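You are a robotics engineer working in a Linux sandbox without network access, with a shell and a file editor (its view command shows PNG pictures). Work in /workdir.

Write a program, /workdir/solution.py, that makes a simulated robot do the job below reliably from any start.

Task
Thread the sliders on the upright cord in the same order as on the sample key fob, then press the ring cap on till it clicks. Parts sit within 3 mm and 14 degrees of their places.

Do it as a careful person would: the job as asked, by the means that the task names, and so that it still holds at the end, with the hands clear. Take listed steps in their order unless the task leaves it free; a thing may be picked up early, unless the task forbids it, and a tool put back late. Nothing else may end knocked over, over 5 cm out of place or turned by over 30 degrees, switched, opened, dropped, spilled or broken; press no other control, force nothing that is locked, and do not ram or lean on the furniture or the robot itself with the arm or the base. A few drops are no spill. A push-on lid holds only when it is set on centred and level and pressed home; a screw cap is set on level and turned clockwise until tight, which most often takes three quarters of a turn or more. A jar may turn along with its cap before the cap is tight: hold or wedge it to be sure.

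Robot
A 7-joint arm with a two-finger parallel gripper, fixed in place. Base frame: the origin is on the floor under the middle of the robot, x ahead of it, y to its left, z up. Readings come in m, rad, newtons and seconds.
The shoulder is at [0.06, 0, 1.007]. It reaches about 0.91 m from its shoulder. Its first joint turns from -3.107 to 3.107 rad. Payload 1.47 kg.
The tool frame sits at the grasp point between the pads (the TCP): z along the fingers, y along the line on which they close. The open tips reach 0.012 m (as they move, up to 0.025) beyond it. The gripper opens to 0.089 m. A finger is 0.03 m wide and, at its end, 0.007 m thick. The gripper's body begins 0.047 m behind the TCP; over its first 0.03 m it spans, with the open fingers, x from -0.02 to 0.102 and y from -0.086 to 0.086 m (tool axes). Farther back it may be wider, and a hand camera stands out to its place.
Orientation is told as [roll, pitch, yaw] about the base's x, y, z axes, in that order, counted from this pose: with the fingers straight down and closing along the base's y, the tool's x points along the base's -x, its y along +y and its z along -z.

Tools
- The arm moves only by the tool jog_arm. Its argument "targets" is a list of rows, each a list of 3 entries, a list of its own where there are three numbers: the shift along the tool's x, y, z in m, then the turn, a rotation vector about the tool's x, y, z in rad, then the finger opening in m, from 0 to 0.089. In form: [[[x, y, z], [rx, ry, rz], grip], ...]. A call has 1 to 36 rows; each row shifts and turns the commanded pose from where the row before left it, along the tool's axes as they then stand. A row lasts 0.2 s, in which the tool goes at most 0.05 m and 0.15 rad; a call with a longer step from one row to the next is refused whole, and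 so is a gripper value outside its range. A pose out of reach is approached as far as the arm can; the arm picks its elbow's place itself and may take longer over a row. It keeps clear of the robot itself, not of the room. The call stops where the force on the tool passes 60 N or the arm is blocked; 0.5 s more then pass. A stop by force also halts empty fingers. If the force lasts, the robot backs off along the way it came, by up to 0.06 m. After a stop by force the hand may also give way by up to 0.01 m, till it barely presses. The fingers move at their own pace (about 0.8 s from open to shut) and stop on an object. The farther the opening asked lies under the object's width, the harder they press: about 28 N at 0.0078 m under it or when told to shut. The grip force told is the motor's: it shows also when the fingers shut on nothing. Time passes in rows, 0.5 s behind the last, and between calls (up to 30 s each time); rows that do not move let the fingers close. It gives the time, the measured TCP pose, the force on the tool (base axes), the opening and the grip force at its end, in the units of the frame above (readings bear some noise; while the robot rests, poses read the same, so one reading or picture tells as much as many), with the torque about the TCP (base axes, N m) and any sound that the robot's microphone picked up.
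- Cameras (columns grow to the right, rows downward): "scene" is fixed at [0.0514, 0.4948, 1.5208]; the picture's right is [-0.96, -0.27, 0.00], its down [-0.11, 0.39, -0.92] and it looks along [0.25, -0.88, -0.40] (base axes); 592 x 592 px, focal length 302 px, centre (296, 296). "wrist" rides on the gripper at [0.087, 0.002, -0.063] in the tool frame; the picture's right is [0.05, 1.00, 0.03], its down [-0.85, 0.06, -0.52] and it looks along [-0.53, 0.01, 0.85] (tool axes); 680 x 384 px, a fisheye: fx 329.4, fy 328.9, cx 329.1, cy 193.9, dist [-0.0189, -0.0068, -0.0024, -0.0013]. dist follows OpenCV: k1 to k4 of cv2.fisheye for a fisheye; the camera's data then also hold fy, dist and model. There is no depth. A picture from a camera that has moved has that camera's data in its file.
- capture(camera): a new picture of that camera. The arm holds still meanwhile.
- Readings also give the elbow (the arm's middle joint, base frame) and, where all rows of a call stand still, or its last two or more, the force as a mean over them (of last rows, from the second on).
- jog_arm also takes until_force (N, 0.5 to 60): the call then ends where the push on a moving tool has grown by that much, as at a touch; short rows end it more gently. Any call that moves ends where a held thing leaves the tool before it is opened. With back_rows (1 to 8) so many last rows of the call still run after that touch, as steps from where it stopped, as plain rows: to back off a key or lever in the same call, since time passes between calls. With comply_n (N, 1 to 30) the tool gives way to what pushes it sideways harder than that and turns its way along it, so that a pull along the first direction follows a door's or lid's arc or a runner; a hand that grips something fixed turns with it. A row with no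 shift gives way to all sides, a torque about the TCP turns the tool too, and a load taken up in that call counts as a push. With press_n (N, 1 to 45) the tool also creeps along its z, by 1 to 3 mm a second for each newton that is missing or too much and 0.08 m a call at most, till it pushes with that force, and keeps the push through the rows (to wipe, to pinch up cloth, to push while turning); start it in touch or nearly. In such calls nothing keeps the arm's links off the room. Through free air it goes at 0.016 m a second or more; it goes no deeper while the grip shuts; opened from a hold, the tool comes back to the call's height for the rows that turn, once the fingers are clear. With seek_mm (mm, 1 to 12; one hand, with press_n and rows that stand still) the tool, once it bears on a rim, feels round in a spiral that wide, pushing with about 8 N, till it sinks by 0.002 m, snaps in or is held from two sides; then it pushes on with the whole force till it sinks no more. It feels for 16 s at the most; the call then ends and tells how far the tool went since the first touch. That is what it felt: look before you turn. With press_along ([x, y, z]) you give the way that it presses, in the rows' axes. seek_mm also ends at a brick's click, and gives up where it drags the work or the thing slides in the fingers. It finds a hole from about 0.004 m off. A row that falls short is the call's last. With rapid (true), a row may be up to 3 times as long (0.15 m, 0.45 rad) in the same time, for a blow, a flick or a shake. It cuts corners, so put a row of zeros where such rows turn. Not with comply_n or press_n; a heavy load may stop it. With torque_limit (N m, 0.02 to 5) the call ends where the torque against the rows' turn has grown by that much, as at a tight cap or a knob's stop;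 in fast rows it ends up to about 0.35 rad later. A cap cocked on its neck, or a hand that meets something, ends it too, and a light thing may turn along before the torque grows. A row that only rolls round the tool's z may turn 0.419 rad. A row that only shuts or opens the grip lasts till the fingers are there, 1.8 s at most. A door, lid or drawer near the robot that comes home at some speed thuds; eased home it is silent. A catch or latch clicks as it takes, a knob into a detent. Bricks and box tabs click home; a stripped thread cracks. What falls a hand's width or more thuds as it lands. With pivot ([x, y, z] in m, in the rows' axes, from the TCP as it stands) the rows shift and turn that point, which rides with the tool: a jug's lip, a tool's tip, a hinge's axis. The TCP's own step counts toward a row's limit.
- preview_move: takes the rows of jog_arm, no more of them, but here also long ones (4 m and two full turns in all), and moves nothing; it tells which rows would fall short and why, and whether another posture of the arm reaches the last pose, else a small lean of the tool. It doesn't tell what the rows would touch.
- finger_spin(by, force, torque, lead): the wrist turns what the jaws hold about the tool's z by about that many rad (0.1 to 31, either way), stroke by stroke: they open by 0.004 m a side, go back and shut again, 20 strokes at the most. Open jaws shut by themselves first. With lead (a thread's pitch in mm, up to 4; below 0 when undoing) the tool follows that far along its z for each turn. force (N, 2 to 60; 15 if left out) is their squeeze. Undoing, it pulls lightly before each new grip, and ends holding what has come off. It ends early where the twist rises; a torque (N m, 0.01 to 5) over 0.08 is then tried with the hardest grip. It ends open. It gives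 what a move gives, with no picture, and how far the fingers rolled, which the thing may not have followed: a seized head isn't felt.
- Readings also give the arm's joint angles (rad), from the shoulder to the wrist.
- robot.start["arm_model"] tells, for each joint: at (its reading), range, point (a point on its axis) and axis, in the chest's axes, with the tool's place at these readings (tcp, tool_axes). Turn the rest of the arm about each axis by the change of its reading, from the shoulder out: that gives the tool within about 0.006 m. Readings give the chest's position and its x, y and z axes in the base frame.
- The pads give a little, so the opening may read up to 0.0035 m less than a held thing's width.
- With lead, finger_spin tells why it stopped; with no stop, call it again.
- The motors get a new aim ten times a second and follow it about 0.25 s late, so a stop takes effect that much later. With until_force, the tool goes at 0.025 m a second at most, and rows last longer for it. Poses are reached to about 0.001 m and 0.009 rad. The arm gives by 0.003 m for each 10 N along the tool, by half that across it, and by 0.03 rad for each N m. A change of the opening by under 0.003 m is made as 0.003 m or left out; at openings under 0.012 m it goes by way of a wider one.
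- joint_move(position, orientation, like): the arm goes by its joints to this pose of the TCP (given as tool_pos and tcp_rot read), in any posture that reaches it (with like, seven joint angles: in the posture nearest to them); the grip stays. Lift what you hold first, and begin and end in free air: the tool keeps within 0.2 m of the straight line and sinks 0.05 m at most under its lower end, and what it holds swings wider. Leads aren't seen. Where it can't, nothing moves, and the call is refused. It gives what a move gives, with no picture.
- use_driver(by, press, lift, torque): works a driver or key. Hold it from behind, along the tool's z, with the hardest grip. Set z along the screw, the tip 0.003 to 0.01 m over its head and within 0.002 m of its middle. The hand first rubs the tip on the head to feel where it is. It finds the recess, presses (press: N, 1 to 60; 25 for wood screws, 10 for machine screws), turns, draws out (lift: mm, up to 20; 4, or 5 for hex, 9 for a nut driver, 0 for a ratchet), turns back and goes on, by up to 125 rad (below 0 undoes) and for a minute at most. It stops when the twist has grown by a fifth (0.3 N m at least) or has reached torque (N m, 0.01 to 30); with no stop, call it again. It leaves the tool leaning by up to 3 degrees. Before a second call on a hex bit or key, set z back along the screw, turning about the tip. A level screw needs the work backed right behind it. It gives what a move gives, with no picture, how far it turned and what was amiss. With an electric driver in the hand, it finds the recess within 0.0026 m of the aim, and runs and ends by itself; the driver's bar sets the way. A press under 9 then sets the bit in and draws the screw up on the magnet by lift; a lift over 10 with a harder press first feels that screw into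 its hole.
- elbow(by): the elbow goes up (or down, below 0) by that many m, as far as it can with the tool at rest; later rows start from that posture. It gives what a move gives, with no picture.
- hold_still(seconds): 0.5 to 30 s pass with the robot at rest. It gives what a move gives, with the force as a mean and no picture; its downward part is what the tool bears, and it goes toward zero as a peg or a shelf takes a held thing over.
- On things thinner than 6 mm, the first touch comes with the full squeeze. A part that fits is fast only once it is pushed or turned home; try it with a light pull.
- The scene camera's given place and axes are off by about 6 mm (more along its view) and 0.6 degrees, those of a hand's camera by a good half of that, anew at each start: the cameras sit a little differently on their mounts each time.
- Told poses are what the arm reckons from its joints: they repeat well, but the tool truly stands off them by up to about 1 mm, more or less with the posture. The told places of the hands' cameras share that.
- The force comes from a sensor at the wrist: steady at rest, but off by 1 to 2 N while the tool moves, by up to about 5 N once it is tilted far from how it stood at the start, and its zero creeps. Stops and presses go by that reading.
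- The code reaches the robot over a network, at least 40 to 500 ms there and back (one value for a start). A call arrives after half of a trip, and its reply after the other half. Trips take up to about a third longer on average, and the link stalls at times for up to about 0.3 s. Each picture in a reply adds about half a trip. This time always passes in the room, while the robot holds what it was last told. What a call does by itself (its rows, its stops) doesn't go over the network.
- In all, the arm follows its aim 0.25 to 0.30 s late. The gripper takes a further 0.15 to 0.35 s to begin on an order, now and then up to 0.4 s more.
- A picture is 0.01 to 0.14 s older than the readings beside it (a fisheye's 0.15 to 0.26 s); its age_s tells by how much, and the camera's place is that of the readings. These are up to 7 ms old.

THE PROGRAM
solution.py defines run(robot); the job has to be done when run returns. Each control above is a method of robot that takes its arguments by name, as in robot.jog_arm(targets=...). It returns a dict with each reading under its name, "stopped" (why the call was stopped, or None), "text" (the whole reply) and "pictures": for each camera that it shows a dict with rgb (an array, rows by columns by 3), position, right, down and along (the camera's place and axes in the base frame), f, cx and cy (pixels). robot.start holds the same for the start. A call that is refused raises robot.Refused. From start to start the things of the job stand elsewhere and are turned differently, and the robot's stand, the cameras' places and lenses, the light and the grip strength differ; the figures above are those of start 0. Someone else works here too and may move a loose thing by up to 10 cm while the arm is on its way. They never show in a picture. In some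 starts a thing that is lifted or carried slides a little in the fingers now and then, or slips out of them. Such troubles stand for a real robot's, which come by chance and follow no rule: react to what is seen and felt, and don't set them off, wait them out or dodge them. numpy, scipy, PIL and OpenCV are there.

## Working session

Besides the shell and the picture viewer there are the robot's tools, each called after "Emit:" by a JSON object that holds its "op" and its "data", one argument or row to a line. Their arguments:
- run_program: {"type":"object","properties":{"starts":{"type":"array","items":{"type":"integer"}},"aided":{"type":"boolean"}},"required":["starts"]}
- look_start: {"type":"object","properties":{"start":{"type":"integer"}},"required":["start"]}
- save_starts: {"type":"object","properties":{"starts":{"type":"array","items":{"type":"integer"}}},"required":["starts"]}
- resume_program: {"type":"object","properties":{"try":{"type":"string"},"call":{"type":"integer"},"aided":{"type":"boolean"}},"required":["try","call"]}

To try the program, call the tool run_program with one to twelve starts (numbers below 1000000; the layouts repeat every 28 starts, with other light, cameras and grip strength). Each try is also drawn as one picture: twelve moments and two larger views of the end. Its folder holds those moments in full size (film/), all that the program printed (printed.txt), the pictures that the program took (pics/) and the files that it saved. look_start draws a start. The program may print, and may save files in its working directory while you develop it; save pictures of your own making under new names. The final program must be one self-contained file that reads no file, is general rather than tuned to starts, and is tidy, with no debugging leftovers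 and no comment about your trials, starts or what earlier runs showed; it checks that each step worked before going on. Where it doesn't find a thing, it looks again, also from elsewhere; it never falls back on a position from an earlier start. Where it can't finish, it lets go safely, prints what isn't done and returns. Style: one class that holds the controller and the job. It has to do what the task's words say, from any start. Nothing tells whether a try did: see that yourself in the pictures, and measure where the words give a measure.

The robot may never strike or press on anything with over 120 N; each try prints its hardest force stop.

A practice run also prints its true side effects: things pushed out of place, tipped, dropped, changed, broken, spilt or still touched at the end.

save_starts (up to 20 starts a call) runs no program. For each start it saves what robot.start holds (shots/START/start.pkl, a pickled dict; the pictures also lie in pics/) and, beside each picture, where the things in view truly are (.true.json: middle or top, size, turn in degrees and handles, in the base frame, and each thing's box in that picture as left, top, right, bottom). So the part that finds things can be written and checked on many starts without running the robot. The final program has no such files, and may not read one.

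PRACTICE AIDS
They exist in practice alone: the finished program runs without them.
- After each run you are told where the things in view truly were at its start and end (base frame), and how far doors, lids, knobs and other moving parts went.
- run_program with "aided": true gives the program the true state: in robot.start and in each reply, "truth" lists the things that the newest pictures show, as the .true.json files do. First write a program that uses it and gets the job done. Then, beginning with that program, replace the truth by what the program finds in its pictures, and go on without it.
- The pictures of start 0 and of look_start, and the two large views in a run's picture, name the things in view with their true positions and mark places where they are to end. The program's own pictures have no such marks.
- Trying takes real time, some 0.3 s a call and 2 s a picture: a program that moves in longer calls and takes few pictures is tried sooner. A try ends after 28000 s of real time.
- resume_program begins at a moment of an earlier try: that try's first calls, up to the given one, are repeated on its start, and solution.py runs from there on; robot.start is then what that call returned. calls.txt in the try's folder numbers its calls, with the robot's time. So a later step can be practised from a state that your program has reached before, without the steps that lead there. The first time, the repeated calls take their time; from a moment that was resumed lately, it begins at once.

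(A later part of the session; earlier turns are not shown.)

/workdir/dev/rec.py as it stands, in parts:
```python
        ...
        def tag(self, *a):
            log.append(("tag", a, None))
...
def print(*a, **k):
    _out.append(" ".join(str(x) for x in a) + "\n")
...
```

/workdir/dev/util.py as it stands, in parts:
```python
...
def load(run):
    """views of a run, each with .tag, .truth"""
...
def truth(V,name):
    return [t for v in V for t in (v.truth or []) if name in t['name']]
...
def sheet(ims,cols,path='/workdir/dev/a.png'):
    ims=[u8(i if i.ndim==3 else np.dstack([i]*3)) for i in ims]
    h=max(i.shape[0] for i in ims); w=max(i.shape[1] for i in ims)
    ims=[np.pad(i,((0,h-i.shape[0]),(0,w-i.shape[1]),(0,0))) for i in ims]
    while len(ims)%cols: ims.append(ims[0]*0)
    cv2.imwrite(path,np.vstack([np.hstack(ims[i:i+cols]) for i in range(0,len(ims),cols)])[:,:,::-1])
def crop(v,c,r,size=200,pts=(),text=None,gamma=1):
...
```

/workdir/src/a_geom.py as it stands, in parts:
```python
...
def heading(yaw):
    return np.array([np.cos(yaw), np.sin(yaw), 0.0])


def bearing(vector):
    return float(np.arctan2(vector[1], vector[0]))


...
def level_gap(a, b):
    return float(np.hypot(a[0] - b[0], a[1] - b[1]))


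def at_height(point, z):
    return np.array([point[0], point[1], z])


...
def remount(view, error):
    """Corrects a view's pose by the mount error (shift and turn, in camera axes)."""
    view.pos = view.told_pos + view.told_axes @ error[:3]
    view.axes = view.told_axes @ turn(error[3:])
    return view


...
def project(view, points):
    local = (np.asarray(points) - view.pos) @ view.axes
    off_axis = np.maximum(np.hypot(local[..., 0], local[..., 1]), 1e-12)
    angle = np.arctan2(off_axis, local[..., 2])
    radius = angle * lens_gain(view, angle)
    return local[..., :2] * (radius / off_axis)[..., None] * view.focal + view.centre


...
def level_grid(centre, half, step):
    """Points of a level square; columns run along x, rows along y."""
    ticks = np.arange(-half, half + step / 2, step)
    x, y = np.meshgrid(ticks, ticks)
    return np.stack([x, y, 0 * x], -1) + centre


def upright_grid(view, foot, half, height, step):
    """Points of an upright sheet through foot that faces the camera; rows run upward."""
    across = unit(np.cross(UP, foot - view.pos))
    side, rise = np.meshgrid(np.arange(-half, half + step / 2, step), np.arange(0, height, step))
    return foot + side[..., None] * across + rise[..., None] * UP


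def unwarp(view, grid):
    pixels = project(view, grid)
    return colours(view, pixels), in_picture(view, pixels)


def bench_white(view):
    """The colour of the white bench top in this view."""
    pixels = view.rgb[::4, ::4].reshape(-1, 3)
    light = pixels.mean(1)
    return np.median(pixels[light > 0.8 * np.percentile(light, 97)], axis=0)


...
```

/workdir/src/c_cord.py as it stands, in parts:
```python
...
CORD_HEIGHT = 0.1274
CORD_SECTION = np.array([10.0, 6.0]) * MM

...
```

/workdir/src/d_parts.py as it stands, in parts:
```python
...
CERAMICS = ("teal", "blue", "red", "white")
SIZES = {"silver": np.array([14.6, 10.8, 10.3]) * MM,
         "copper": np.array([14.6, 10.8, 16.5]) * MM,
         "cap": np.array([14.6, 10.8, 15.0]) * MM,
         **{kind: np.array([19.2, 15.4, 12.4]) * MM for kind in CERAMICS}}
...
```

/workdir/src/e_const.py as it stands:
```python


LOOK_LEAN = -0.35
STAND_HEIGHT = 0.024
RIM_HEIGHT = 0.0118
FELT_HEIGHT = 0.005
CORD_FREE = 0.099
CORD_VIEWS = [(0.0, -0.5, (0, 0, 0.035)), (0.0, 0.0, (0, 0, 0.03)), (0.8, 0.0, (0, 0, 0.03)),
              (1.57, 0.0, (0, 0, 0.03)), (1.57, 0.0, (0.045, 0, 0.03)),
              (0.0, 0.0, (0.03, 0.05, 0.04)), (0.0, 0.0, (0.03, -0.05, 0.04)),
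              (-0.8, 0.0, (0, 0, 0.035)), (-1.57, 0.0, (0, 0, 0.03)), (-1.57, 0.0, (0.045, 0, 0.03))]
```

Emit:
{"op": "run_program", "data": {
  "starts": [112,114,118,123,125,127,135,139],
  "aided": true
}}

```text
start 112: the program ran to its end; ended at 107 s after 66 calls; force stops 0; side effects: none; picture: runs/011_start112/film.png
truly, at the start (base frame, m): silver grooved slider middle [0.593, -0.027, 0.811], turned -21.0 degrees; teal ceramic slider middle [0.604, -0.38, 0.812], turned 110.0 degrees; white ceramic slider middle [0.587, -0.055, 0.812], turned -174.0 degrees; copper crystal slider middle [0.608, -0.346, 0.814], turned 125.0 degrees; red ceramic slider middle [0.64, -0.025, 0.812], turned -124.0 degrees; teal ceramic slider middle [0.65, -0.111, 0.812], turned 146.0 degrees; silver grooved slider middle [0.602, -0.429, 0.811], turned -52.0 degrees; ring cap middle [0.564, -0.379, 0.818], turned -89.0 degrees
truly, at the end (base frame, m): silver grooved slider middle [0.593, -0.027, 0.811], turned -21.0 degrees; teal ceramic slider middle [0.604, -0.38, 0.812], turned 110.0 degrees; white ceramic slider middle [0.587, -0.055, 0.812], turned -174.0 degrees; copper crystal slider middle [0.608, -0.346, 0.814], turned 125.0 degrees; red ceramic slider middle [0.64, -0.025, 0.812], turned -124.0 degrees; teal ceramic slider middle [0.65, -0.111, 0.812], turned 146.0 degrees; silver grooved slider middle [0.602, -0.429, 0.811], turned -52.0 degrees; ring cap middle [0.564, -0.379, 0.818], turned -89.0 degrees; bronze plain end cap middle [0.772, 0.083, 0.806], turned -49.0 degrees; bead tray middle [0.632, -0.071, 0.808], turned -98.0 degrees; blue ceramic slider middle [0.599, -0.117, 0.812], turned -98.0 degrees; silver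 engraved end cap middle [0.858, 0.062, 0.806], turned 48.0 degrees; copper plain slider middle [0.825, 0.291, 0.812], turned -113.0 degrees; silver plain magnetic clasp half middle [0.802, -0.068, 0.807], turned -107.0 degrees; silver ribbed magnetic clasp half middle [0.796, -0.077, 0.807], turned -124.0 degrees; glue cap middle [0.765, -0.154, 0.866], turned -47.0 degrees
truly, parts that move: kitchen scale tare button slides from 0 (shut) to 2 (open) mm: -0 at the start, -0 to -0 on the way, -0 at the end

start 114: the program ran to its end; ended at 91 s after 66 calls; force stops 0; side effects: none; picture: runs/011_start114/film.png
truly, at the start (base frame, m): teal ceramic slider middle [0.709, -0.08, 0.819], turned 24.0 degrees; white ceramic slider middle [0.65, -0.019, 0.819], turned 116.0 degrees; copper crystal slider middle [0.592, -0.371, 0.82], turned 165.0 degrees; red ceramic slider middle [0.623, -0.068, 0.819], turned 141.0 degrees; teal ceramic slider middle [0.652, -0.395, 0.818], turned -172.0 degrees; silver grooved slider middle [0.571, -0.455, 0.817], turned 5.0 degrees; ring cap middle [0.618, -0.416, 0.825], turned -120.0 degrees; blue ceramic slider middle [0.652, -0.108, 0.819], turned -65.0 degrees
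truly, at the end (base frame, m): silver grooved slider middle [0.606, -0.043, 0.818], turned 83.0 degrees; teal ceramic slider middle [0.709, -0.08, 0.819], turned 24.0 degrees; white ceramic slider middle [0.65, -0.019, 0.819], turned 116.0 degrees; copper crystal slider middle [0.592, -0.371, 0.82], turned 165.0 degrees; red ceramic slider middle [0.623, -0.068, 0.819], turned 141.0 degrees; teal ceramic slider middle [0.652, -0.395, 0.818], turned -172.0 degrees; silver grooved slider middle [0.571, -0.455, 0.817], turned 5.0 degrees; ring cap middle [0.618, -0.416, 0.825], turned -120.0 degrees; findings tray middle [0.616, -0.409, 0.813], turned -97.0 degrees; sample key fob middle [0.714, -0.633, 0.876], turned -112.0 degrees; upright leather cord middle [0.684, -0.273, 0.874], turned -88.0 degrees; leather bangle middle [0.886, -0.544, 0.815], turned 2.0 degrees; gift box lid middle [0.885, -0.68, 0.832], turned -73.0 degrees; leather bangle middle [0.902, -0.434, 0.815], turned -36.0 degrees; gift box middle [0.885, -0.68, 0.822], turned -73.0 degrees; glue cap middle [0.787, -0.194, 0.875], turned -16.0 degrees
truly, parts that move: turntable switch slides from 0 (shut) to 23 (open) mm: 0 at the start, 0 to 0 on the way, 0 at the end

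start 118: the program ran to its end; ended at 91 s after 64 calls; force stops 0; side effects: none; picture: runs/011_start118/film.png
truly, at the start (base frame, m): silver grooved slider middle [0.332, 0.393, 0.808], turned 93.0 degrees; teal ceramic slider middle [0.446, 0.386, 0.809], turned 151.0 degrees; white ceramic slider middle [0.706, 0.208, 0.809], turned -39.0 degrees; copper crystal slider middle [0.681, 0.195, 0.811], turned 45.0 degrees; red ceramic slider middle [0.353, 0.455, 0.809], turned 43.0 degrees; teal ceramic slider middle [0.367, 0.371, 0.809], turned 118.0 degrees; ring cap middle [0.735, 0.193, 0.815], turned -70.0 degrees; blue ceramic slider middle [0.419, 0.359, 0.809], turned -27.0 degrees; bead tray middle [0.383, 0.404, 0.804], turned -27.0 degrees; upright leather cord middle [0.572, 0.321, 0.863], turned -43.0 degrees
truly, at the end (base frame, m): silver grooved slider middle [0.332, 0.393, 0.808], turned 93.0 degrees; teal ceramic slider middle [0.446, 0.386, 0.809], turned 151.0 degrees; white ceramic slider middle [0.706, 0.208, 0.809], turned -39.0 degrees; copper crystal slider middle [0.681, 0.195, 0.811], turned 45.0 degrees; red ceramic slider middle [0.353, 0.455, 0.809], turned 43.0 degrees; teal ceramic slider middle [0.367, 0.371, 0.809], turned 118.0 degrees; silver grooved slider middle [0.693, 0.162, 0.808], turned -100.0 degrees; ring cap middle [0.735, 0.193, 0.815], turned -70.0 degrees; sample key fob middle [0.854, 0.096, 0.865], turned -33.0 degrees; findings tray middle [0.701, 0.181, 0.804], turned -57.0 degrees; leather bangle middle [0.878, 0.239, 0.806], turned 28.0 degrees; gift box lid middle [0.997, 0.156, 0.824], turned -43.0 degrees; gift box middle [0.997, 0.156, 0.813], turned -43.0 degrees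; upright leather cord middle [0.572, 0.321, 0.863], turned -43.0 degrees; turntable switch middle [0.994, 0.359, 0.829], slid to 0.0 (shut 0.0, open 0.025); leather bangle middle [0.893, 0.394, 0.806], turned -31.0 degrees
truly, parts that move: turntable switch slides from 0 (shut) to 25 (open) mm: 0 at the start, 0 to 0 on the way, 0 at the end; turntable plate turns from 0 (shut) to 360 (open) degrees: 0 at the start, 0 to 0 on the way, 0 at the end

start 123: the program ran to its end; ended at 95 s after 65 calls; force stops 0; side effects: none; picture: runs/011_start123/film.png
truly, at the start (base frame, m): silver grooved slider middle [0.534, -0.058, 0.819], turned -103.0 degrees; teal ceramic slider middle [0.553, -0.443, 0.82], turned -176.0 degrees; white ceramic slider middle [0.57, -0.158, 0.82], turned -102.0 degrees; copper crystal slider middle [0.521, -0.503, 0.822], turned 94.0 degrees; red ceramic slider middle [0.519, -0.127, 0.82], turned -94.0 degrees; teal ceramic slider middle [0.558, -0.092, 0.82], turned -148.0 degrees; silver grooved slider middle [0.49, -0.467, 0.819], turned -141.0 degrees; ring cap middle [0.539, -0.525, 0.827], turned -72.0 degrees; upright leather cord middle [0.563, -0.308, 0.88], turned -92.0 degrees
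truly, at the end (base frame, m): silver grooved slider middle [0.534, -0.058, 0.819], turned -103.0 degrees; teal ceramic slider middle [0.553, -0.443, 0.82], turned -176.0 degrees; white ceramic slider middle [0.57, -0.158, 0.82], turned -102.0 degrees; copper crystal slider middle [0.521, -0.503, 0.822], turned 94.0 degrees; red ceramic slider middle [0.519, -0.127, 0.82], turned -94.0 degrees; teal ceramic slider middle [0.558, -0.092, 0.82], turned -148.0 degrees; silver grooved slider middle [0.49, -0.467, 0.819], turned -141.0 degrees; ring cap middle [0.539, -0.525, 0.827], turned -72.0 degrees; sample key fob middle [0.467, -0.642, 0.882], turned -111.0 degrees; findings tray middle [0.523, -0.481, 0.814], turned -88.0 degrees; leather bangle middle [0.699, -0.598, 0.815], turned 50.0 degrees; upright leather cord middle [0.563, -0.308, 0.88], turned -92.0 degrees; gift box lid middle [0.739, -0.712, 0.835], turned -69.0 degrees; gift box middle [0.739, -0.712, 0.824], turned -69.0 degrees; leather bangle middle [0.79, -0.538, 0.815], turned -101.0 degrees
truly, parts that move: turntable switch slides from 0 (shut) to 25 (open) mm: 0 at the start, 0 to 0 on the way, 0 at the end

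start 125: the program ran to its end; ended at 93 s after 65 calls; force stops 0; side effects: none; picture: runs/011_start125/film.png
truly, at the start (base frame, m): silver grooved slider middle [0.555, 0.027, 0.815], turned -69.0 degrees; teal ceramic slider middle [0.622, -0.066, 0.816], turned -47.0 degrees; white ceramic slider middle [0.542, -0.06, 0.816], turned -14.0 degrees; copper crystal slider middle [0.557, -0.359, 0.818], turned -45.0 degrees; red ceramic slider middle [0.583, -0.001, 0.816], turned -95.0 degrees; teal ceramic slider middle [0.645, -0.376, 0.816], turned -173.0 degrees; silver grooved slider middle [0.541, -0.397, 0.815], turned -93.0 degrees; ring cap middle [0.615, -0.447, 0.822], turned 109.0 degrees; blue ceramic slider middle [0.557, -0.09, 0.816], turned -93.0 degrees; upright leather cord middle [0.64, -0.263, 0.871], turned -94.0 degrees
truly, at the end (base frame, m): silver grooved slider middle [0.555, 0.027, 0.815], turned -69.0 degrees; teal ceramic slider middle [0.622, -0.066, 0.816], turned -47.0 degrees; white ceramic slider middle [0.542, -0.06, 0.816], turned -14.0 degrees; copper crystal slider middle [0.557, -0.359, 0.818], turned -45.0 degrees; red ceramic slider middle [0.583, -0.001, 0.816], turned -95.0 degrees; teal ceramic slider middle [0.645, -0.376, 0.816], turned -173.0 degrees; silver grooved slider middle [0.541, -0.397, 0.815], turned -93.0 degrees; ring cap middle [0.615, -0.447, 0.822], turned 109.0 degrees; sample key fob middle [0.551, -0.624, 0.873], turned -104.0 degrees; findings tray middle [0.591, -0.406, 0.811], turned -111.0 degrees; gift box lid middle [0.82, -0.677, 0.83], turned -94.0 degrees; upright leather cord middle [0.64, -0.263, 0.871], turned -94.0 degrees; gift box middle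 [0.82, -0.677, 0.82], turned -94.0 degrees; leather bangle middle [0.843, -0.55, 0.812], turned 13.0 degrees; leather bangle middle [0.834, -0.45, 0.812], turned -28.0 degrees

start 127: the program ran to its end; ended at 94 s after 71 calls; force stops 0; side effects: none; picture: runs/011_start127/film.png
truly, at the start (base frame, m): silver grooved slider middle [0.659, 0.033, 0.818], turned -110.0 degrees; teal ceramic slider middle [0.668, -0.304, 0.819], turned -160.0 degrees; white ceramic slider middle [0.692, 0.072, 0.819], turned -100.0 degrees; copper crystal slider middle [0.689, -0.329, 0.821], turned 83.0 degrees; red ceramic slider middle [0.645, 0.0, 0.819], turned 41.0 degrees; teal ceramic slider middle [0.665, -0.042, 0.819], turned -166.0 degrees; silver grooved slider middle [0.624, -0.338, 0.818], turned -80.0 degrees; ring cap middle [0.616, -0.292, 0.825], turned -128.0 degrees; bead tray middle [0.664, 0.007, 0.814], turned -96.0 degrees; blue ceramic slider middle [0.633, -0.038, 0.819], turned -96.0 degrees
truly, at the end (base frame, m): silver grooved slider middle [0.659, 0.033, 0.818], turned -110.0 degrees; teal ceramic slider middle [0.668, -0.304, 0.819], turned -160.0 degrees; white ceramic slider middle [0.692, 0.072, 0.819], turned -100.0 degrees; copper crystal slider middle [0.689, -0.329, 0.821], turned 83.0 degrees; red ceramic slider middle [0.645, 0.0, 0.819], turned 41.0 degrees; teal ceramic slider middle [0.665, -0.042, 0.819], turned -166.0 degrees; silver grooved slider middle [0.624, -0.338, 0.818], turned -80.0 degrees; ring cap middle [0.616, -0.292, 0.825], turned -128.0 degrees; sample key fob middle [0.675, -0.511, 0.872], turned -123.0 degrees; gift box lid middle [0.805, -0.591, 0.834], turned -110.0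 degrees; findings tray middle [0.662, -0.315, 0.815], turned -95.0 degrees; gift box middle [0.805, -0.591, 0.823], turned -110.0 degrees; leather bangle middle [0.848, -0.468, 0.816], turned 3.0 degrees; upright leather cord middle [0.703, -0.182, 0.87], turned -91.0 degrees; leather bangle middle [0.901, -0.369, 0.816], turned -41.0 degrees; turntable switch middle [0.973, -0.521, 0.837], slid to 0.0 (shut 0.0, open 0.024)
truly, parts that move: turntable switch slides from 0 (shut) to 24 (open) mm: 0 at the start, 0 to 0 on the way, 0 at the end; turntable plate turns from 0 (shut) to 360 (open) degrees: 0 at the start, 0 to 0 on the way, 0 at the end

start 135: the program ran to its end; ended at 92 s after 66 calls; force stops 0; side effects: none; picture: runs/011_start135/film.png
truly, at the start (base frame, m): silver grooved slider middle [0.446, -0.102, 0.8], turned -121.0 degrees; teal ceramic slider middle [0.475, -0.151, 0.801], turned 173.0 degrees; white ceramic slider middle [0.513, -0.444, 0.802], turned 113.0 degrees; copper crystal slider middle [0.44, -0.526, 0.804], turned 177.0 degrees; red ceramic slider middle [0.511, -0.223, 0.801], turned 163.0 degrees; teal ceramic slider middle [0.506, -0.103, 0.801], turned 44.0 degrees; silver grooved slider middle [0.442, -0.469, 0.801], turned -158.0 degrees; ring cap middle [0.49, -0.501, 0.808], turned 113.0 degrees; bead tray middle [0.487, -0.157, 0.796], turned -91.0 degrees; blue ceramic slider middle [0.46, -0.205, 0.801], turned -91.0 degrees
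truly, at the end (base frame, m): silver grooved slider middle [0.446, -0.102, 0.8], turned -121.0 degrees; teal ceramic slider middle [0.475, -0.151, 0.801], turned 173.0 degrees; white ceramic slider middle [0.513, -0.444, 0.802], turned 113.0 degrees; copper crystal slider middle [0.44, -0.526, 0.804], turned 177.0 degrees; red ceramic slider middle [0.511, -0.223, 0.801], turned 163.0 degrees; teal ceramic slider middle [0.506, -0.103, 0.801], turned 44.0 degrees; silver grooved slider middle [0.442, -0.469, 0.801], turned -158.0 degrees; ring cap middle [0.49, -0.501, 0.808], turned 113.0 degrees; sample key fob middle [0.419, -0.64, 0.859], turned -84.0 degrees; findings tray middle [0.485, -0.482, 0.796], turned -96.0 degrees; leather bangle middle [0.656, -0.641, 0.798], turned 12.0 degrees; gift box lid middle [0.684, -0.756, 0.817], turned -78.0 degrees; gift box middle [0.684, -0.756, 0.806], turned -78.0 degrees; upright leather cord middle [0.539, -0.322, 0.857], turned -97.0 degrees; leather bangle middle [0.713, -0.534, 0.798], turned -94.0 degrees
truly, parts that move: turntable switch slides from 0 (shut) to 25 (open) mm: 0 at the start, 0 to 0 on the way, 0 at the end

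start 139: the program ran to its end; ended at 108 s after 65 calls; force stops 0; side effects: none; picture: runs/011_start139/film.png
truly, at the start (base frame, m): teal ceramic slider middle [0.624, -0.242, 0.816], turned 117.0 degrees; white ceramic slider middle [0.551, 0.116, 0.816], turned 83.0 degrees; copper crystal slider middle [0.599, -0.277, 0.818], turned -26.0 degrees; red ceramic slider middle [0.563, 0.042, 0.816], turned 97.0 degrees; teal ceramic slider middle [0.507, 0.098, 0.816], turned -125.0 degrees; silver grooved slider middle [0.558, -0.24, 0.815], turned 131.0 degrees; ring cap middle [0.584, -0.25, 0.822], turned -104.0 degrees; blue ceramic slider middle [0.499, 0.032, 0.816], turned -86.0 degrees; bead tray middle [0.522, 0.081, 0.811], turned -86.0 degrees; upright leather cord middle [0.627, -0.103, 0.867], turned -86.0 degrees
truly, at the end (base frame, m): silver grooved slider middle [0.494, 0.135, 0.815], turned 51.0 degrees; teal ceramic slider middle [0.624, -0.242, 0.816], turned 117.0 degrees; white ceramic slider middle [0.551, 0.116, 0.816], turned 83.0 degrees; copper crystal slider middle [0.599, -0.277, 0.818], turned -26.0 degrees; red ceramic slider middle [0.563, 0.042, 0.816], turned 97.0 degrees; teal ceramic slider middle [0.507, 0.098, 0.816], turned -125.0 degrees; silver grooved slider middle [0.558, -0.24, 0.815], turned 131.0 degrees; ring cap middle [0.584, -0.25, 0.822], turned -104.0 degrees; sample key fob middle [0.616, -0.414, 0.869], turned -73.0 degrees; findings tray middle [0.591, -0.245, 0.811], turned -95.0 degrees; gift box lid middle [0.795, -0.503, 0.831], turned -97.0 degrees; gift box middle [0.795, -0.503, 0.82], turned -97.0 degrees; leather bangle middle [0.808, -0.393, 0.813], turned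 20.0 degrees; leather bangle middle [0.817, -0.289, 0.813], turned -46.0 degrees; upright leather cord middle [0.627, -0.103, 0.867], turned -86.0 degrees; turntable switch middle [0.918, -0.42, 0.837], slid to 0.0 (shut 0.0, open 0.026)
truly, parts that move: turntable switch slides from 0 (shut) to 26 (open) mm: 0 at the start, 0 to 0 on the way, 0 at the end; turntable plate turns from 0 (shut) to 360 (open) degrees: 0 at the start, 0 to 0 on the way, 0 at the end
```

```bash
cd /workdir && for r in runs/011*; do echo $r $(grep -c survey $r/out.txt) $(grep -h '^bench' $r/out.txt | cut -c1-12) $(grep -h '^first' $r/out.txt | cut -c12-17) $(grep -c refused $r/out.txt); grep -h '^cord' $r/out.txt | sed 's/np.float64//g; s/array//g; s/\(\.[0-9]\{4\}\)[0-9]*/\1/g; s/  */ /g'; done
cat > /tmp/v.py <<'E'
exec(open('/workdir/dev/util.py').read())
ims=[]
for run in sorted(glob.glob('runs/011*')):
    V=load(run); log=pickle.load(open(run+'/log.pkl','rb')); cal=[k for n,k,r in log if n=='tag' and k[0]=='cal'][0]
    c,m=cal[1:]; z=c.pos[2]-CORD_HEIGHT*c.scale
    t=truth(V,'upright')[0]; p=truth(V,'teal cer')[0]; s=truth(V,'sample')[0]
    W=[v for v in V if v.tag[0]=='sample']
    print(run[-3:],'tip err',np.round((c.pos-at_height(t['centre'],t['foot_top_z'][1]))*1e3,1),'floor err',round((z+FELT_HEIGHT*c.scale-p['foot_top_z'][0])*1e3,1),'scale',round(c.scale,3),round(np.ptp(t['foot_top_z'])/.119,3),'sample',np.round((W[0].tag[1].pos-s['centre'])[:2]*1e3),round((s['foot_top_z'][1]-t['foot_top_z'][1])*1e3,1))
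    for v in W:
        remount(v,m); g=upright_grid(v,at_height(v.tag[1].pos,z),.03,.15,.0004); ims.append(unwarp(v,g)[0][::-1]/bench_white(v)*215)
sheet(ims,8)
E
rm -f dev/a.png; python3 /tmp/v.py
```

```text
runs/011_start112 7 bench 0.7993 0.900 0
cord (([ 0.6615, -0.2508, 0.9202]), ([-0.001, -0.004, 1. ]), (0.9880), (0.1612)) [ 2.3 0.9 0.9 -7.2 1.1 9.7]
runs/011_start114 4 bench 0.8132 0.969 0
cord (([ 0.6842, -0.2731, 0.9317]), ([-0. , -0.001, 1. ]), (0.9652), (0.1745)) [ 2.1 5.9 1.5 2.6 2.3 -2.4]
runs/011_start118 4 bench 0.7990 0.964 0
cord (([0.5718, 0.3213, 0.9189]), ([ 0.001, -0.002, 1. ]), (0.9712), (0.2942)) [-1. 2.6 2.3 -6.5 6.3 0.5]
runs/011_start123 4 bench 0.8160 0.914 0
cord (([ 0.5624, -0.3082, 0.9425]), ([-0.001, -0. , 1. ]), (1.0664), (0.1812)) [-0.8 -1.9 4.4 0.4 1.4 -1.4]
runs/011_start125 4 bench 0.8129 0.934 0
cord (([ 0.6407, -0.2627, 0.9269]), ([-0.001, -0.001, 1. ]), (0.9757), (0.1884)) [ 1.5 -1.3 -0.7 -4.8 5.7 0.7]
runs/011_start127 6 bench 0.8178 0.848 0
cord (([ 0.7025, -0.1818, 0.9249]), ([-0.001, 0.001, 1. ]), (0.9297), (0.1578)) [-3.1 4.9 3. 9.8 7.9 -1.9]
runs/011_start135 4 bench 0.7916 0.982 0
cord (([ 0.5391, -0.3214, 0.9149]), ([-0.001, 0.002, 1. ]), (0.9996), (0.1986)) [-2.3 -1.8 -6.2 -3.9 3.1 -1.4]
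runs/011_start139 4 bench 0.8157 0.897 0
cord (([ 0.6274, -0.1038, 0.9216]), ([-0.001, 0.003, 1. ]), (0.9197), (0.2000)) [-0.3 -3.8 1.3 -0.2 3.4 3.6]Traceback (most recent call last):
  File "/tmp/v.py", line 8, in <module>
    print(run[-3:],'tip err',np.round((c.pos-at_height(t['centre'],t['foot_top_z'][1]))*1e3,1),'floor err',round((z+FELT_HEIGHT*c.scale-p['foot_top_z'][0])*1e3,1),'scale',round(c.scale,3),round(np.ptp(t['foot_top_z'])/.119,3),'sample',np.round((W[0].tag[1].pos-s['centre'])[:2]*1e3),round((s['foot_top_z'][1]-t['foot_top_z'][1])*1e3,1))
                                                                                                                                                                                                                                                     ~^^^
IndexError: list index out of range
```

View /workdir/dev/a.png

```text
The path /workdir/dev/a.png does not exist. Please provide a valid path.
```

```bash
cd /workdir && grep -L '^sample' runs/011*/out.txt; grep -h survey runs/011_start112/out.txt | cut -c1-330; grep -h survey runs/011_start127/out.txt | cut -c1-330
```

```text
runs/011_start112/out.txt
survey [0.505 0.372 0.799] tra? 0.639,-0.075 192x125 82
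survey [0.615 0.169 0.799] sta? 0.663,-0.259 118x92 90 | tra 0.637,-0.072 200x128 83
survey [ 0.663 -0.259  0.799] tra 0.605,-0.384 145x117 56 | tra 0.635,-0.064 202x128 83
survey [ 0.605 -0.384  0.799] tra 0.600,-0.381 148x119 55 | tra 0.634,-0.056 202x130 82
survey [ 0.635 -0.064  0.799] tra 0.598,-0.394 145x117 56 | sta 0.658,-0.264 118x98 90 | tra 0.632,-0.070 206x130 82
survey [ 0.656 -0.611  0.919] tra? 0.601,-0.374 147x118 55 | sta? 0.671,-0.224 133x89 99
survey [0.668 0.149 0.922] sta 0.655,-0.274 130x98 90
survey [0.546 0.316 0.818] tra 0.665,0.009 186x121 84
survey [0.631 0.102 0.818] tra 0.664,-0.313 151x112 85 | sta 0.703,-0.185 106x82 90 | tra 0.665,0.007 188x123 84
survey [ 0.703 -0.185  0.818] tra 0.663,-0.315 156x111 85 | sta 0.705,-0.187 98x78 90 | tra 0.665,0.006 190x124 84 | sam 0.677,-0.517 94x75 58
survey [ 0.663 -0.315  0.818] tra 0.662,-0.315 162x114 85 | sta 0.700,-0.179 106x86 90 | tra 0.663,0.015 190x127 84 | sam 0.679,-0.528 98x85 59
survey [0.665 0.007 0.818] tra 0.663,-0.325 158x114 85 | sta 0.704,-0.191 105x83 86 | tra 0.663,0.007 194x127 84 | sam 0.689,-0.520 79x74 70
survey [ 0.679 -0.528  0.806] tra? 0.661,-0.310 159x114 85 | sta? 0.700,-0.166 107x79 90 | sam 0.676,-0.511 82x73 56
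```

```bash
cd /workdir && cat > /tmp/v2.py <<'E'
exec(open('/workdir/dev/util.py').read())
V=load('runs/011_start112'); print(truth(V,'sample')[0]['centre'])
W=[v for v in V if v.tag[0] in('findsample','findtrays')]
v=W[2]; z=.794
grid=level_grid(np.array([.63,-.58,z]),.15,.002); im,seen=unwarp(v,grid); im=cv2.GaussianBlur(im,(0,0),.7)/bench_white(v); light=im.mean(2); warmth=(im[...,0]-im[...,2])/(light+.05)
wood = seen & (warmth > 0.25) & (light > 0.2) & (im[..., 1] > im[..., 2])
print(bench_white(v), np.percentile(light[warmth>.25],[5,50,95]))
sheet([cv2.resize(v.rgb,None,fx=.78,fy=.78)]+[np.hstack([cv2.resize(x.astype(np.float32),None,fx=2,fy=2) for x in (im*220,np.dstack([wood]*3)*255)])],2)
E
rm -f dev/a.png; python3 /tmp/v2.py
```

```text
[0.694, -0.602, 0.867]
[207. 200. 201.] [0.31460627 0.41683653 0.61604798]
```

View /workdir/dev/a.png

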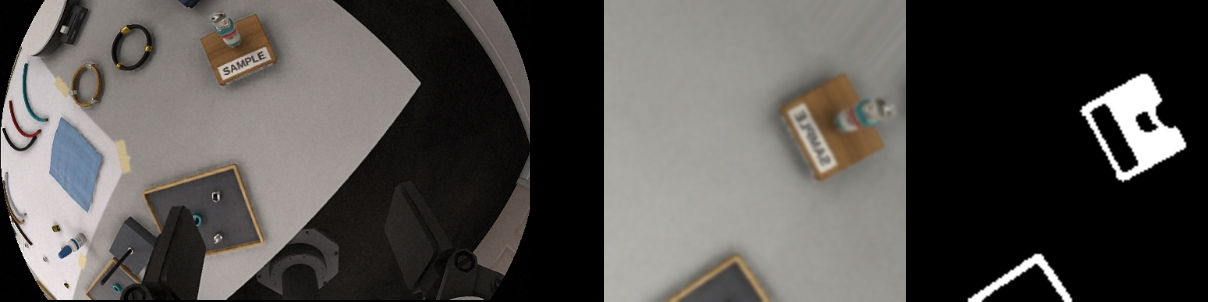

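```bash
cd /workdir && python3 - <<'E'
s=open('/workdir/src/a_geom.py').read()
s=s.replace('''    """The colour of the white bench top in this view."""
    pixels = view.rgb[::4, ::4].reshape(-1, 3)
    light = pixels.mean(1)
    return np.median(pixels[light > 0.8 * np.percentile(light, 97)], axis=0)
''','''    """The colour of the pale bench top in this view."""
    pixels = view.rgb[::4, ::4].reshape(-1, 3)
    light = pixels.mean(1)
    low, high = np.percentile(light[light > 0.6 * np.percentile(light, 97)], [25, 55])
    return np.median(pixels[(light >= low) & (light <= high)], axis=0)
''')
open('/workdir/src/a_geom.py','w').write(s)
E
cat > /tmp/v2.py <<'E'
exec(open('/workdir/dev/util.py').read())
for run in sorted(glob.glob('runs/011*'))+['runs/007_start5','runs/007_start22','runs/008_start8','runs/008_start25']:
    V=load(run); c=truth(V,'upright')[0]; t=truth(V,'findings')[0]; z=t['foot_top_z'][0]
    v=min([v for v in V if v.pos[2]>z+.27],key=lambda v:level_gap(v.pos,c['centre'])); w=bench_white(v)
    def col(p,h): im,s=unwarp(v,level_grid(np.array(p),h,.002)); return np.median(im[s],0)/w
    print(run[-3:],w,'p97',round(np.percentile(v.rgb.mean(2),97)/w.mean(),2),'stand',col(at_height(c['centre'],z+.024),.03).round(2),'felt',col(t['centre'],.04).round(2))
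E
python3 /tmp/v2.py;  sed -i "s/for run in sorted(glob.glob('runs\/011\*')):/for run in sorted(glob.glob('runs\/011*'))[1:]:/" /tmp/v.py; rm -f dev/a.png; python3 /tmp/v.py
```

```text
112 [168. 161. 156.] p97 1.32 stand [0.39 0.41 0.43] felt [0.44 0.44 0.46]
114 [189. 212. 211.] p97 1.15 stand [0.46 0.48 0.51] felt [0.38 0.39 0.4 ]
118 [240. 236. 230.] p97 1.08 stand [0.39 0.42 0.44] felt [0.32 0.32 0.33]
123 [193. 178. 171.] p97 1.27 stand [0.51 0.53 0.55] felt [0.43 0.43 0.44]
125 [222. 224. 212.] p97 1.12 stand [0.42 0.44 0.46] felt [0.37 0.37 0.38]
127 [194. 211. 204.] p97 1.11 stand [0.4  0.42 0.44] felt [0.38 0.38 0.4 ]
135 [203. 206. 205.] p97 1.13 stand [0.43 0.47 0.5 ] felt [0.36 0.38 0.39]
139 [253. 253. 253.] p97 1.01 stand [0.44 0.46 0.5 ] felt [0.35 0.36 0.37]
rt5 [199. 213. 202.] p97 1.2 stand [0.46 0.48 0.51] felt [0.42 0.43 0.45]
t22 [169. 157. 164.] p97 1.12 stand [0.34 0.36 0.38] felt [0.38 0.39 0.41]
rt8 [228. 216. 195.] p97 1.14 stand [0.33 0.33 0.36] felt [0.33 0.33 0.35]
t25 [185. 185. 159.] p97 1.12 stand [0.4  0.42 0.43] felt [0.37 0.38 0.38]
114 tip err [ 0.2 -0.1  0.7] floor err 0.6 scale 0.965 0.966 sample [-1.  1.] 12.0
118 tip err [-0.2  0.3 -1.1] floor err -3.0 scale 0.971 0.95 sample [-0. -0.] 12.0
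123 tip err [-0.6 -0.2  0.5] floor err -1.1 scale 1.066 1.05 sample [ 0. -1.] 13.0
125 tip err [ 0.7  0.3 -1.1] floor err -2.6 scale 0.976 0.958 sample [ 1. -0.] 12.0
127 tip err [-0.5  0.2  0.9] floor err -2.9 scale 0.93 0.908 sample [-0.  0.] 11.0
135 tip err [ 0.1  0.6 -0.1] floor err -2.4 scale 1.0 0.975 sample [0. 2.] 12.0
139 tip err [ 0.4 -0.8  0.6] floor err -1.0 scale 0.92 0.908 sample [-0. -1.] 12.0
```

View /workdir/dev/a.png

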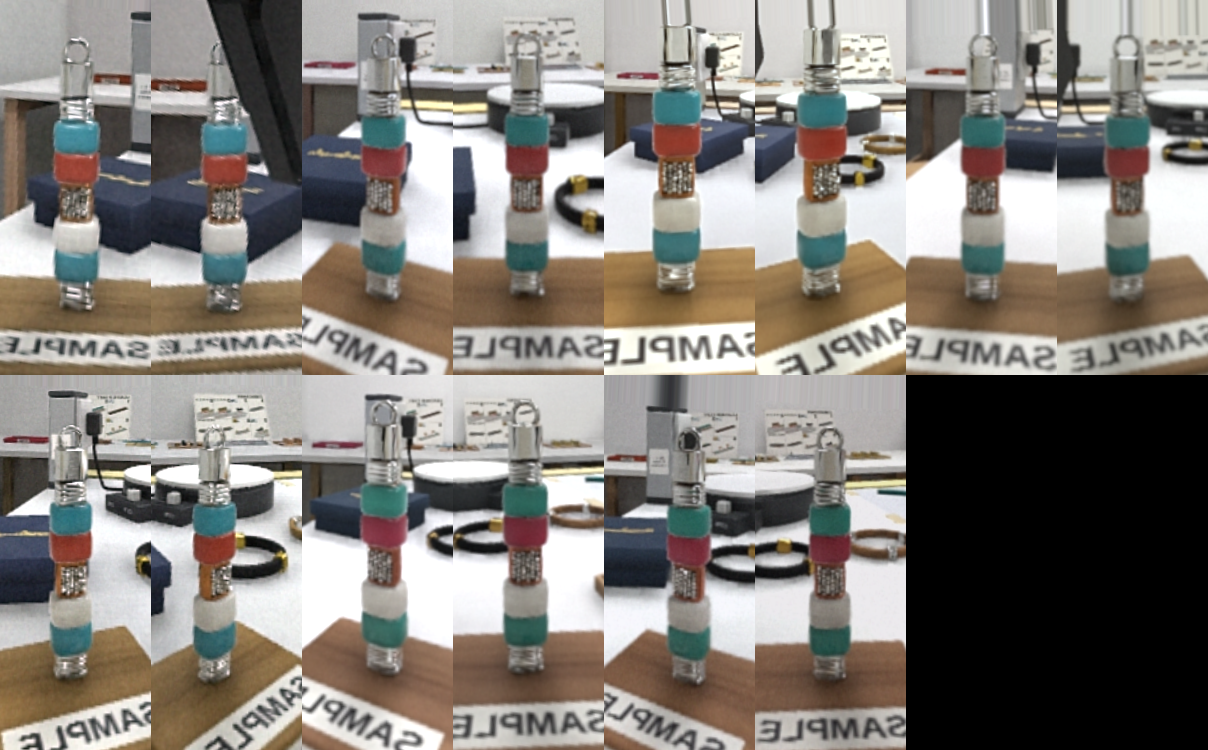

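```bash
cd /workdir && sed -i 's/^CORD_SECTION = np.array(\[10.0, 6.0\])/CORD_SECTION = np.array([10.15, 6.1])/' src/c_cord.py && cat > src/e_read.py <<'E'


# ---------------------------------------------------------------- telling parts apart

def tints(image):
    """Masks of the glazes and of copper in a colour-balanced image."""
    hue, saturation, value = cv2.split(cv2.cvtColor(image.astype(np.float32), cv2.COLOR_RGB2HSV))
    tinted = (saturation > 0.36) & (value * saturation > 0.09)
    return {"teal": tinted & (hue > 130) & (hue < 203), "blue": tinted & (hue >= 203) & (hue < 275),
            "red": tinted & ((hue > 315) | (hue < 13)), "copper": tinted & (hue >= 13) & (hue < 50)}


def column_shares(view, foot, scale):
    """For each height step of an upright column, how much it looks like each kind of part."""
    face = foot + 0.006 * heading(bearing(view.pos - foot))
    grid = upright_grid(view, face, 0.0036 * scale, 0.135 * scale, COLUMN_STEP * scale)
    image, seen = unwarp(view, grid)
    image = image / bench_white(view)
    masks = tints(cv2.GaussianBlur(image, (0, 0), 1.0))
    light = np.log(image.mean(2) + 0.1)
    rise, across = (cv2.blur(np.abs(slope), (7, 7)) for slope in np.gradient(light))
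    dark = cv2.blur(image.max(2), (5, 5)) < 0.24
    plain = ~np.any(list(masks.values()), axis=0) & ~dark
    rough, speckled = np.clip(rise / 0.03 - 0.6, 0, 1), np.clip(2 * across / (rise + 0.01) - 0.8, 0, 1)
    masks.update(white=plain * (1 - rough), silver=plain * rough * (1 - 0.6 * speckled), cord=dark,
                 crystals=plain * rough * (0.4 + 0.6 * speckled))
    red, copper = masks["red"], masks["copper"]
    masks.update(red=red + 0.6 * copper, copper=copper + 0.6 * red + masks["crystals"])
    return {kind: (mask * seen).mean(1) for kind, mask in masks.items()}


def column_rows(length):
    return int(round(length / COLUMN_STEP))


def read_column(shares):
    """The sliders that best explain a full column, from the bottom up, each with its rows."""
    stacks = []
    base, height = column_rows(CORD_HEIGHT - CORD_FREE), column_rows(CORD_FREE - CAP_SOCKET)
    for start in range(base - 14, base + 12):
        best = {start: (0.0, [])}
        for row, kind in product(range(start, start + height), SLIDERS):
            end = row + column_rows(SIZES[kind][2])
            if row in best and end <= start + height + 8:
                total = best[row][0] + shares[kind][row:end].sum()
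                if total >= best.get(end, (0.0,))[0]:
                    best[end] = total, best[row][1] + [(kind, slice(row, end))]
        stacks += [(total / (end - start), stack) for end, (total, stack) in best.items()
                   if end >= start + height - 8]
    return max(stacks, key=lambda scored: scored[0])[1]
E
cat >> src/e_const.py <<'E'
CAP_SOCKET = 0.0125
COLUMN_STEP = 0.0004
SLIDERS = ("silver", "copper", *CERAMICS)
E
cat >> dev/util.py <<'E'
def calib(run):
    V=load(run); log=pickle.load(open(run+'/log.pkl','rb')); c,m=[k for n,k,r in log if n=='tag' and k[0]=='cal'][0][1:]
    for v in V: remount(v,m)
    return V,c,m
E
cat > /tmp/v.py <<'E'
exec(open('/workdir/dev/util.py').read())
ims=[]
for run in sorted(glob.glob('runs/011*')):
    V,c,m=calib(run); c.scale/=1.015; z=c.pos[2]-CORD_HEIGHT*c.scale
    for v in [v for v in V if v.tag[0]=='sample']:
        sh=column_shares(v,at_height(v.tag[1].pos,z),c.scale); st=read_column(sh)
        print(run[-3:],st[0][1].start,' '.join('%s %.2f'%(k[:3],sh[k][r].mean()) for k,r in st),[round(sh['crystals'][r].mean(),2) for k,r in st if k=='copper'])
    W=[v for v in V if v.tag[0]=='tray']
    for name in ['silver gr','ring cap','copper cr','red cer','white cer']:
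        t=truth(W,name)[0]; p=np.array(t['centre']); U=W[:3] if level_gap(W[0].pos,p)<level_gap(W[3].pos,p) else W[3:]
        for v in (U if name[:3] in('sil','rin','cop') else U[:1]):
            ims.append(crop(v,project(v,p),24,112))
sheet(ims,11)
E
rm -f dev/a.png; python3 /tmp/v.py
```

```text
114 74 sil 0.85 tea 0.79 whi 0.74 cop 0.93 red 0.86 tea 0.92 sil 0.87 [np.float32(0.69)]
114 69 sil 0.69 tea 0.79 whi 0.78 cop 0.89 red 0.92 tea 0.85 sil 0.72 [np.float32(0.73)]
118 79 sil 0.34 tea 0.63 whi 0.69 cop 0.77 red 0.89 tea 0.88 sil 0.94 [np.float32(0.65)]
118 81 sil 0.38 tea 0.74 whi 0.76 cop 0.68 red 0.89 tea 0.88 sil 0.92 [np.float32(0.5)]
123 79 sil 0.53 tea 0.77 whi 0.74 cop 0.94 red 0.86 tea 0.90 sil 0.94 [np.float32(0.66)]
123 77 sil 0.51 tea 0.72 whi 0.75 cop 0.93 red 0.86 tea 0.80 sil 0.81 [np.float32(0.68)]
125 78 sil 0.57 tea 0.74 whi 0.77 cop 0.72 red 0.90 tea 0.88 sil 0.84 [np.float32(0.53)]
125 77 sil 0.52 tea 0.71 whi 0.78 cop 0.58 red 0.89 tea 0.83 sil 0.63 [np.float32(0.39)]
127 79 sil 0.49 tea 0.75 whi 0.73 cop 0.87 red 0.87 tea 0.85 sil 0.92 [np.float32(0.64)]
127 57 cop 0.92 cop 0.32 whi 0.76 cop 0.81 red 0.73 tea 0.70 [np.float32(0.17), np.float32(0.24), np.float32(0.65)]
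135 79 sil 0.50 tea 0.69 whi 0.71 cop 0.81 red 0.85 tea 0.84 sil 0.93 [np.float32(0.73)]
135 78 sil 0.56 tea 0.75 whi 0.71 cop 0.87 red 0.88 tea 0.90 sil 0.83 [np.float32(0.72)]
139 79 sil 0.43 tea 0.72 whi 0.71 cop 0.70 red 0.84 tea 0.84 sil 0.68 [np.float32(0.6)]
139 79 sil 0.63 tea 0.80 whi 0.73 cop 0.82 red 0.88 tea 0.90 sil 0.86 [np.float32(0.63)]
```

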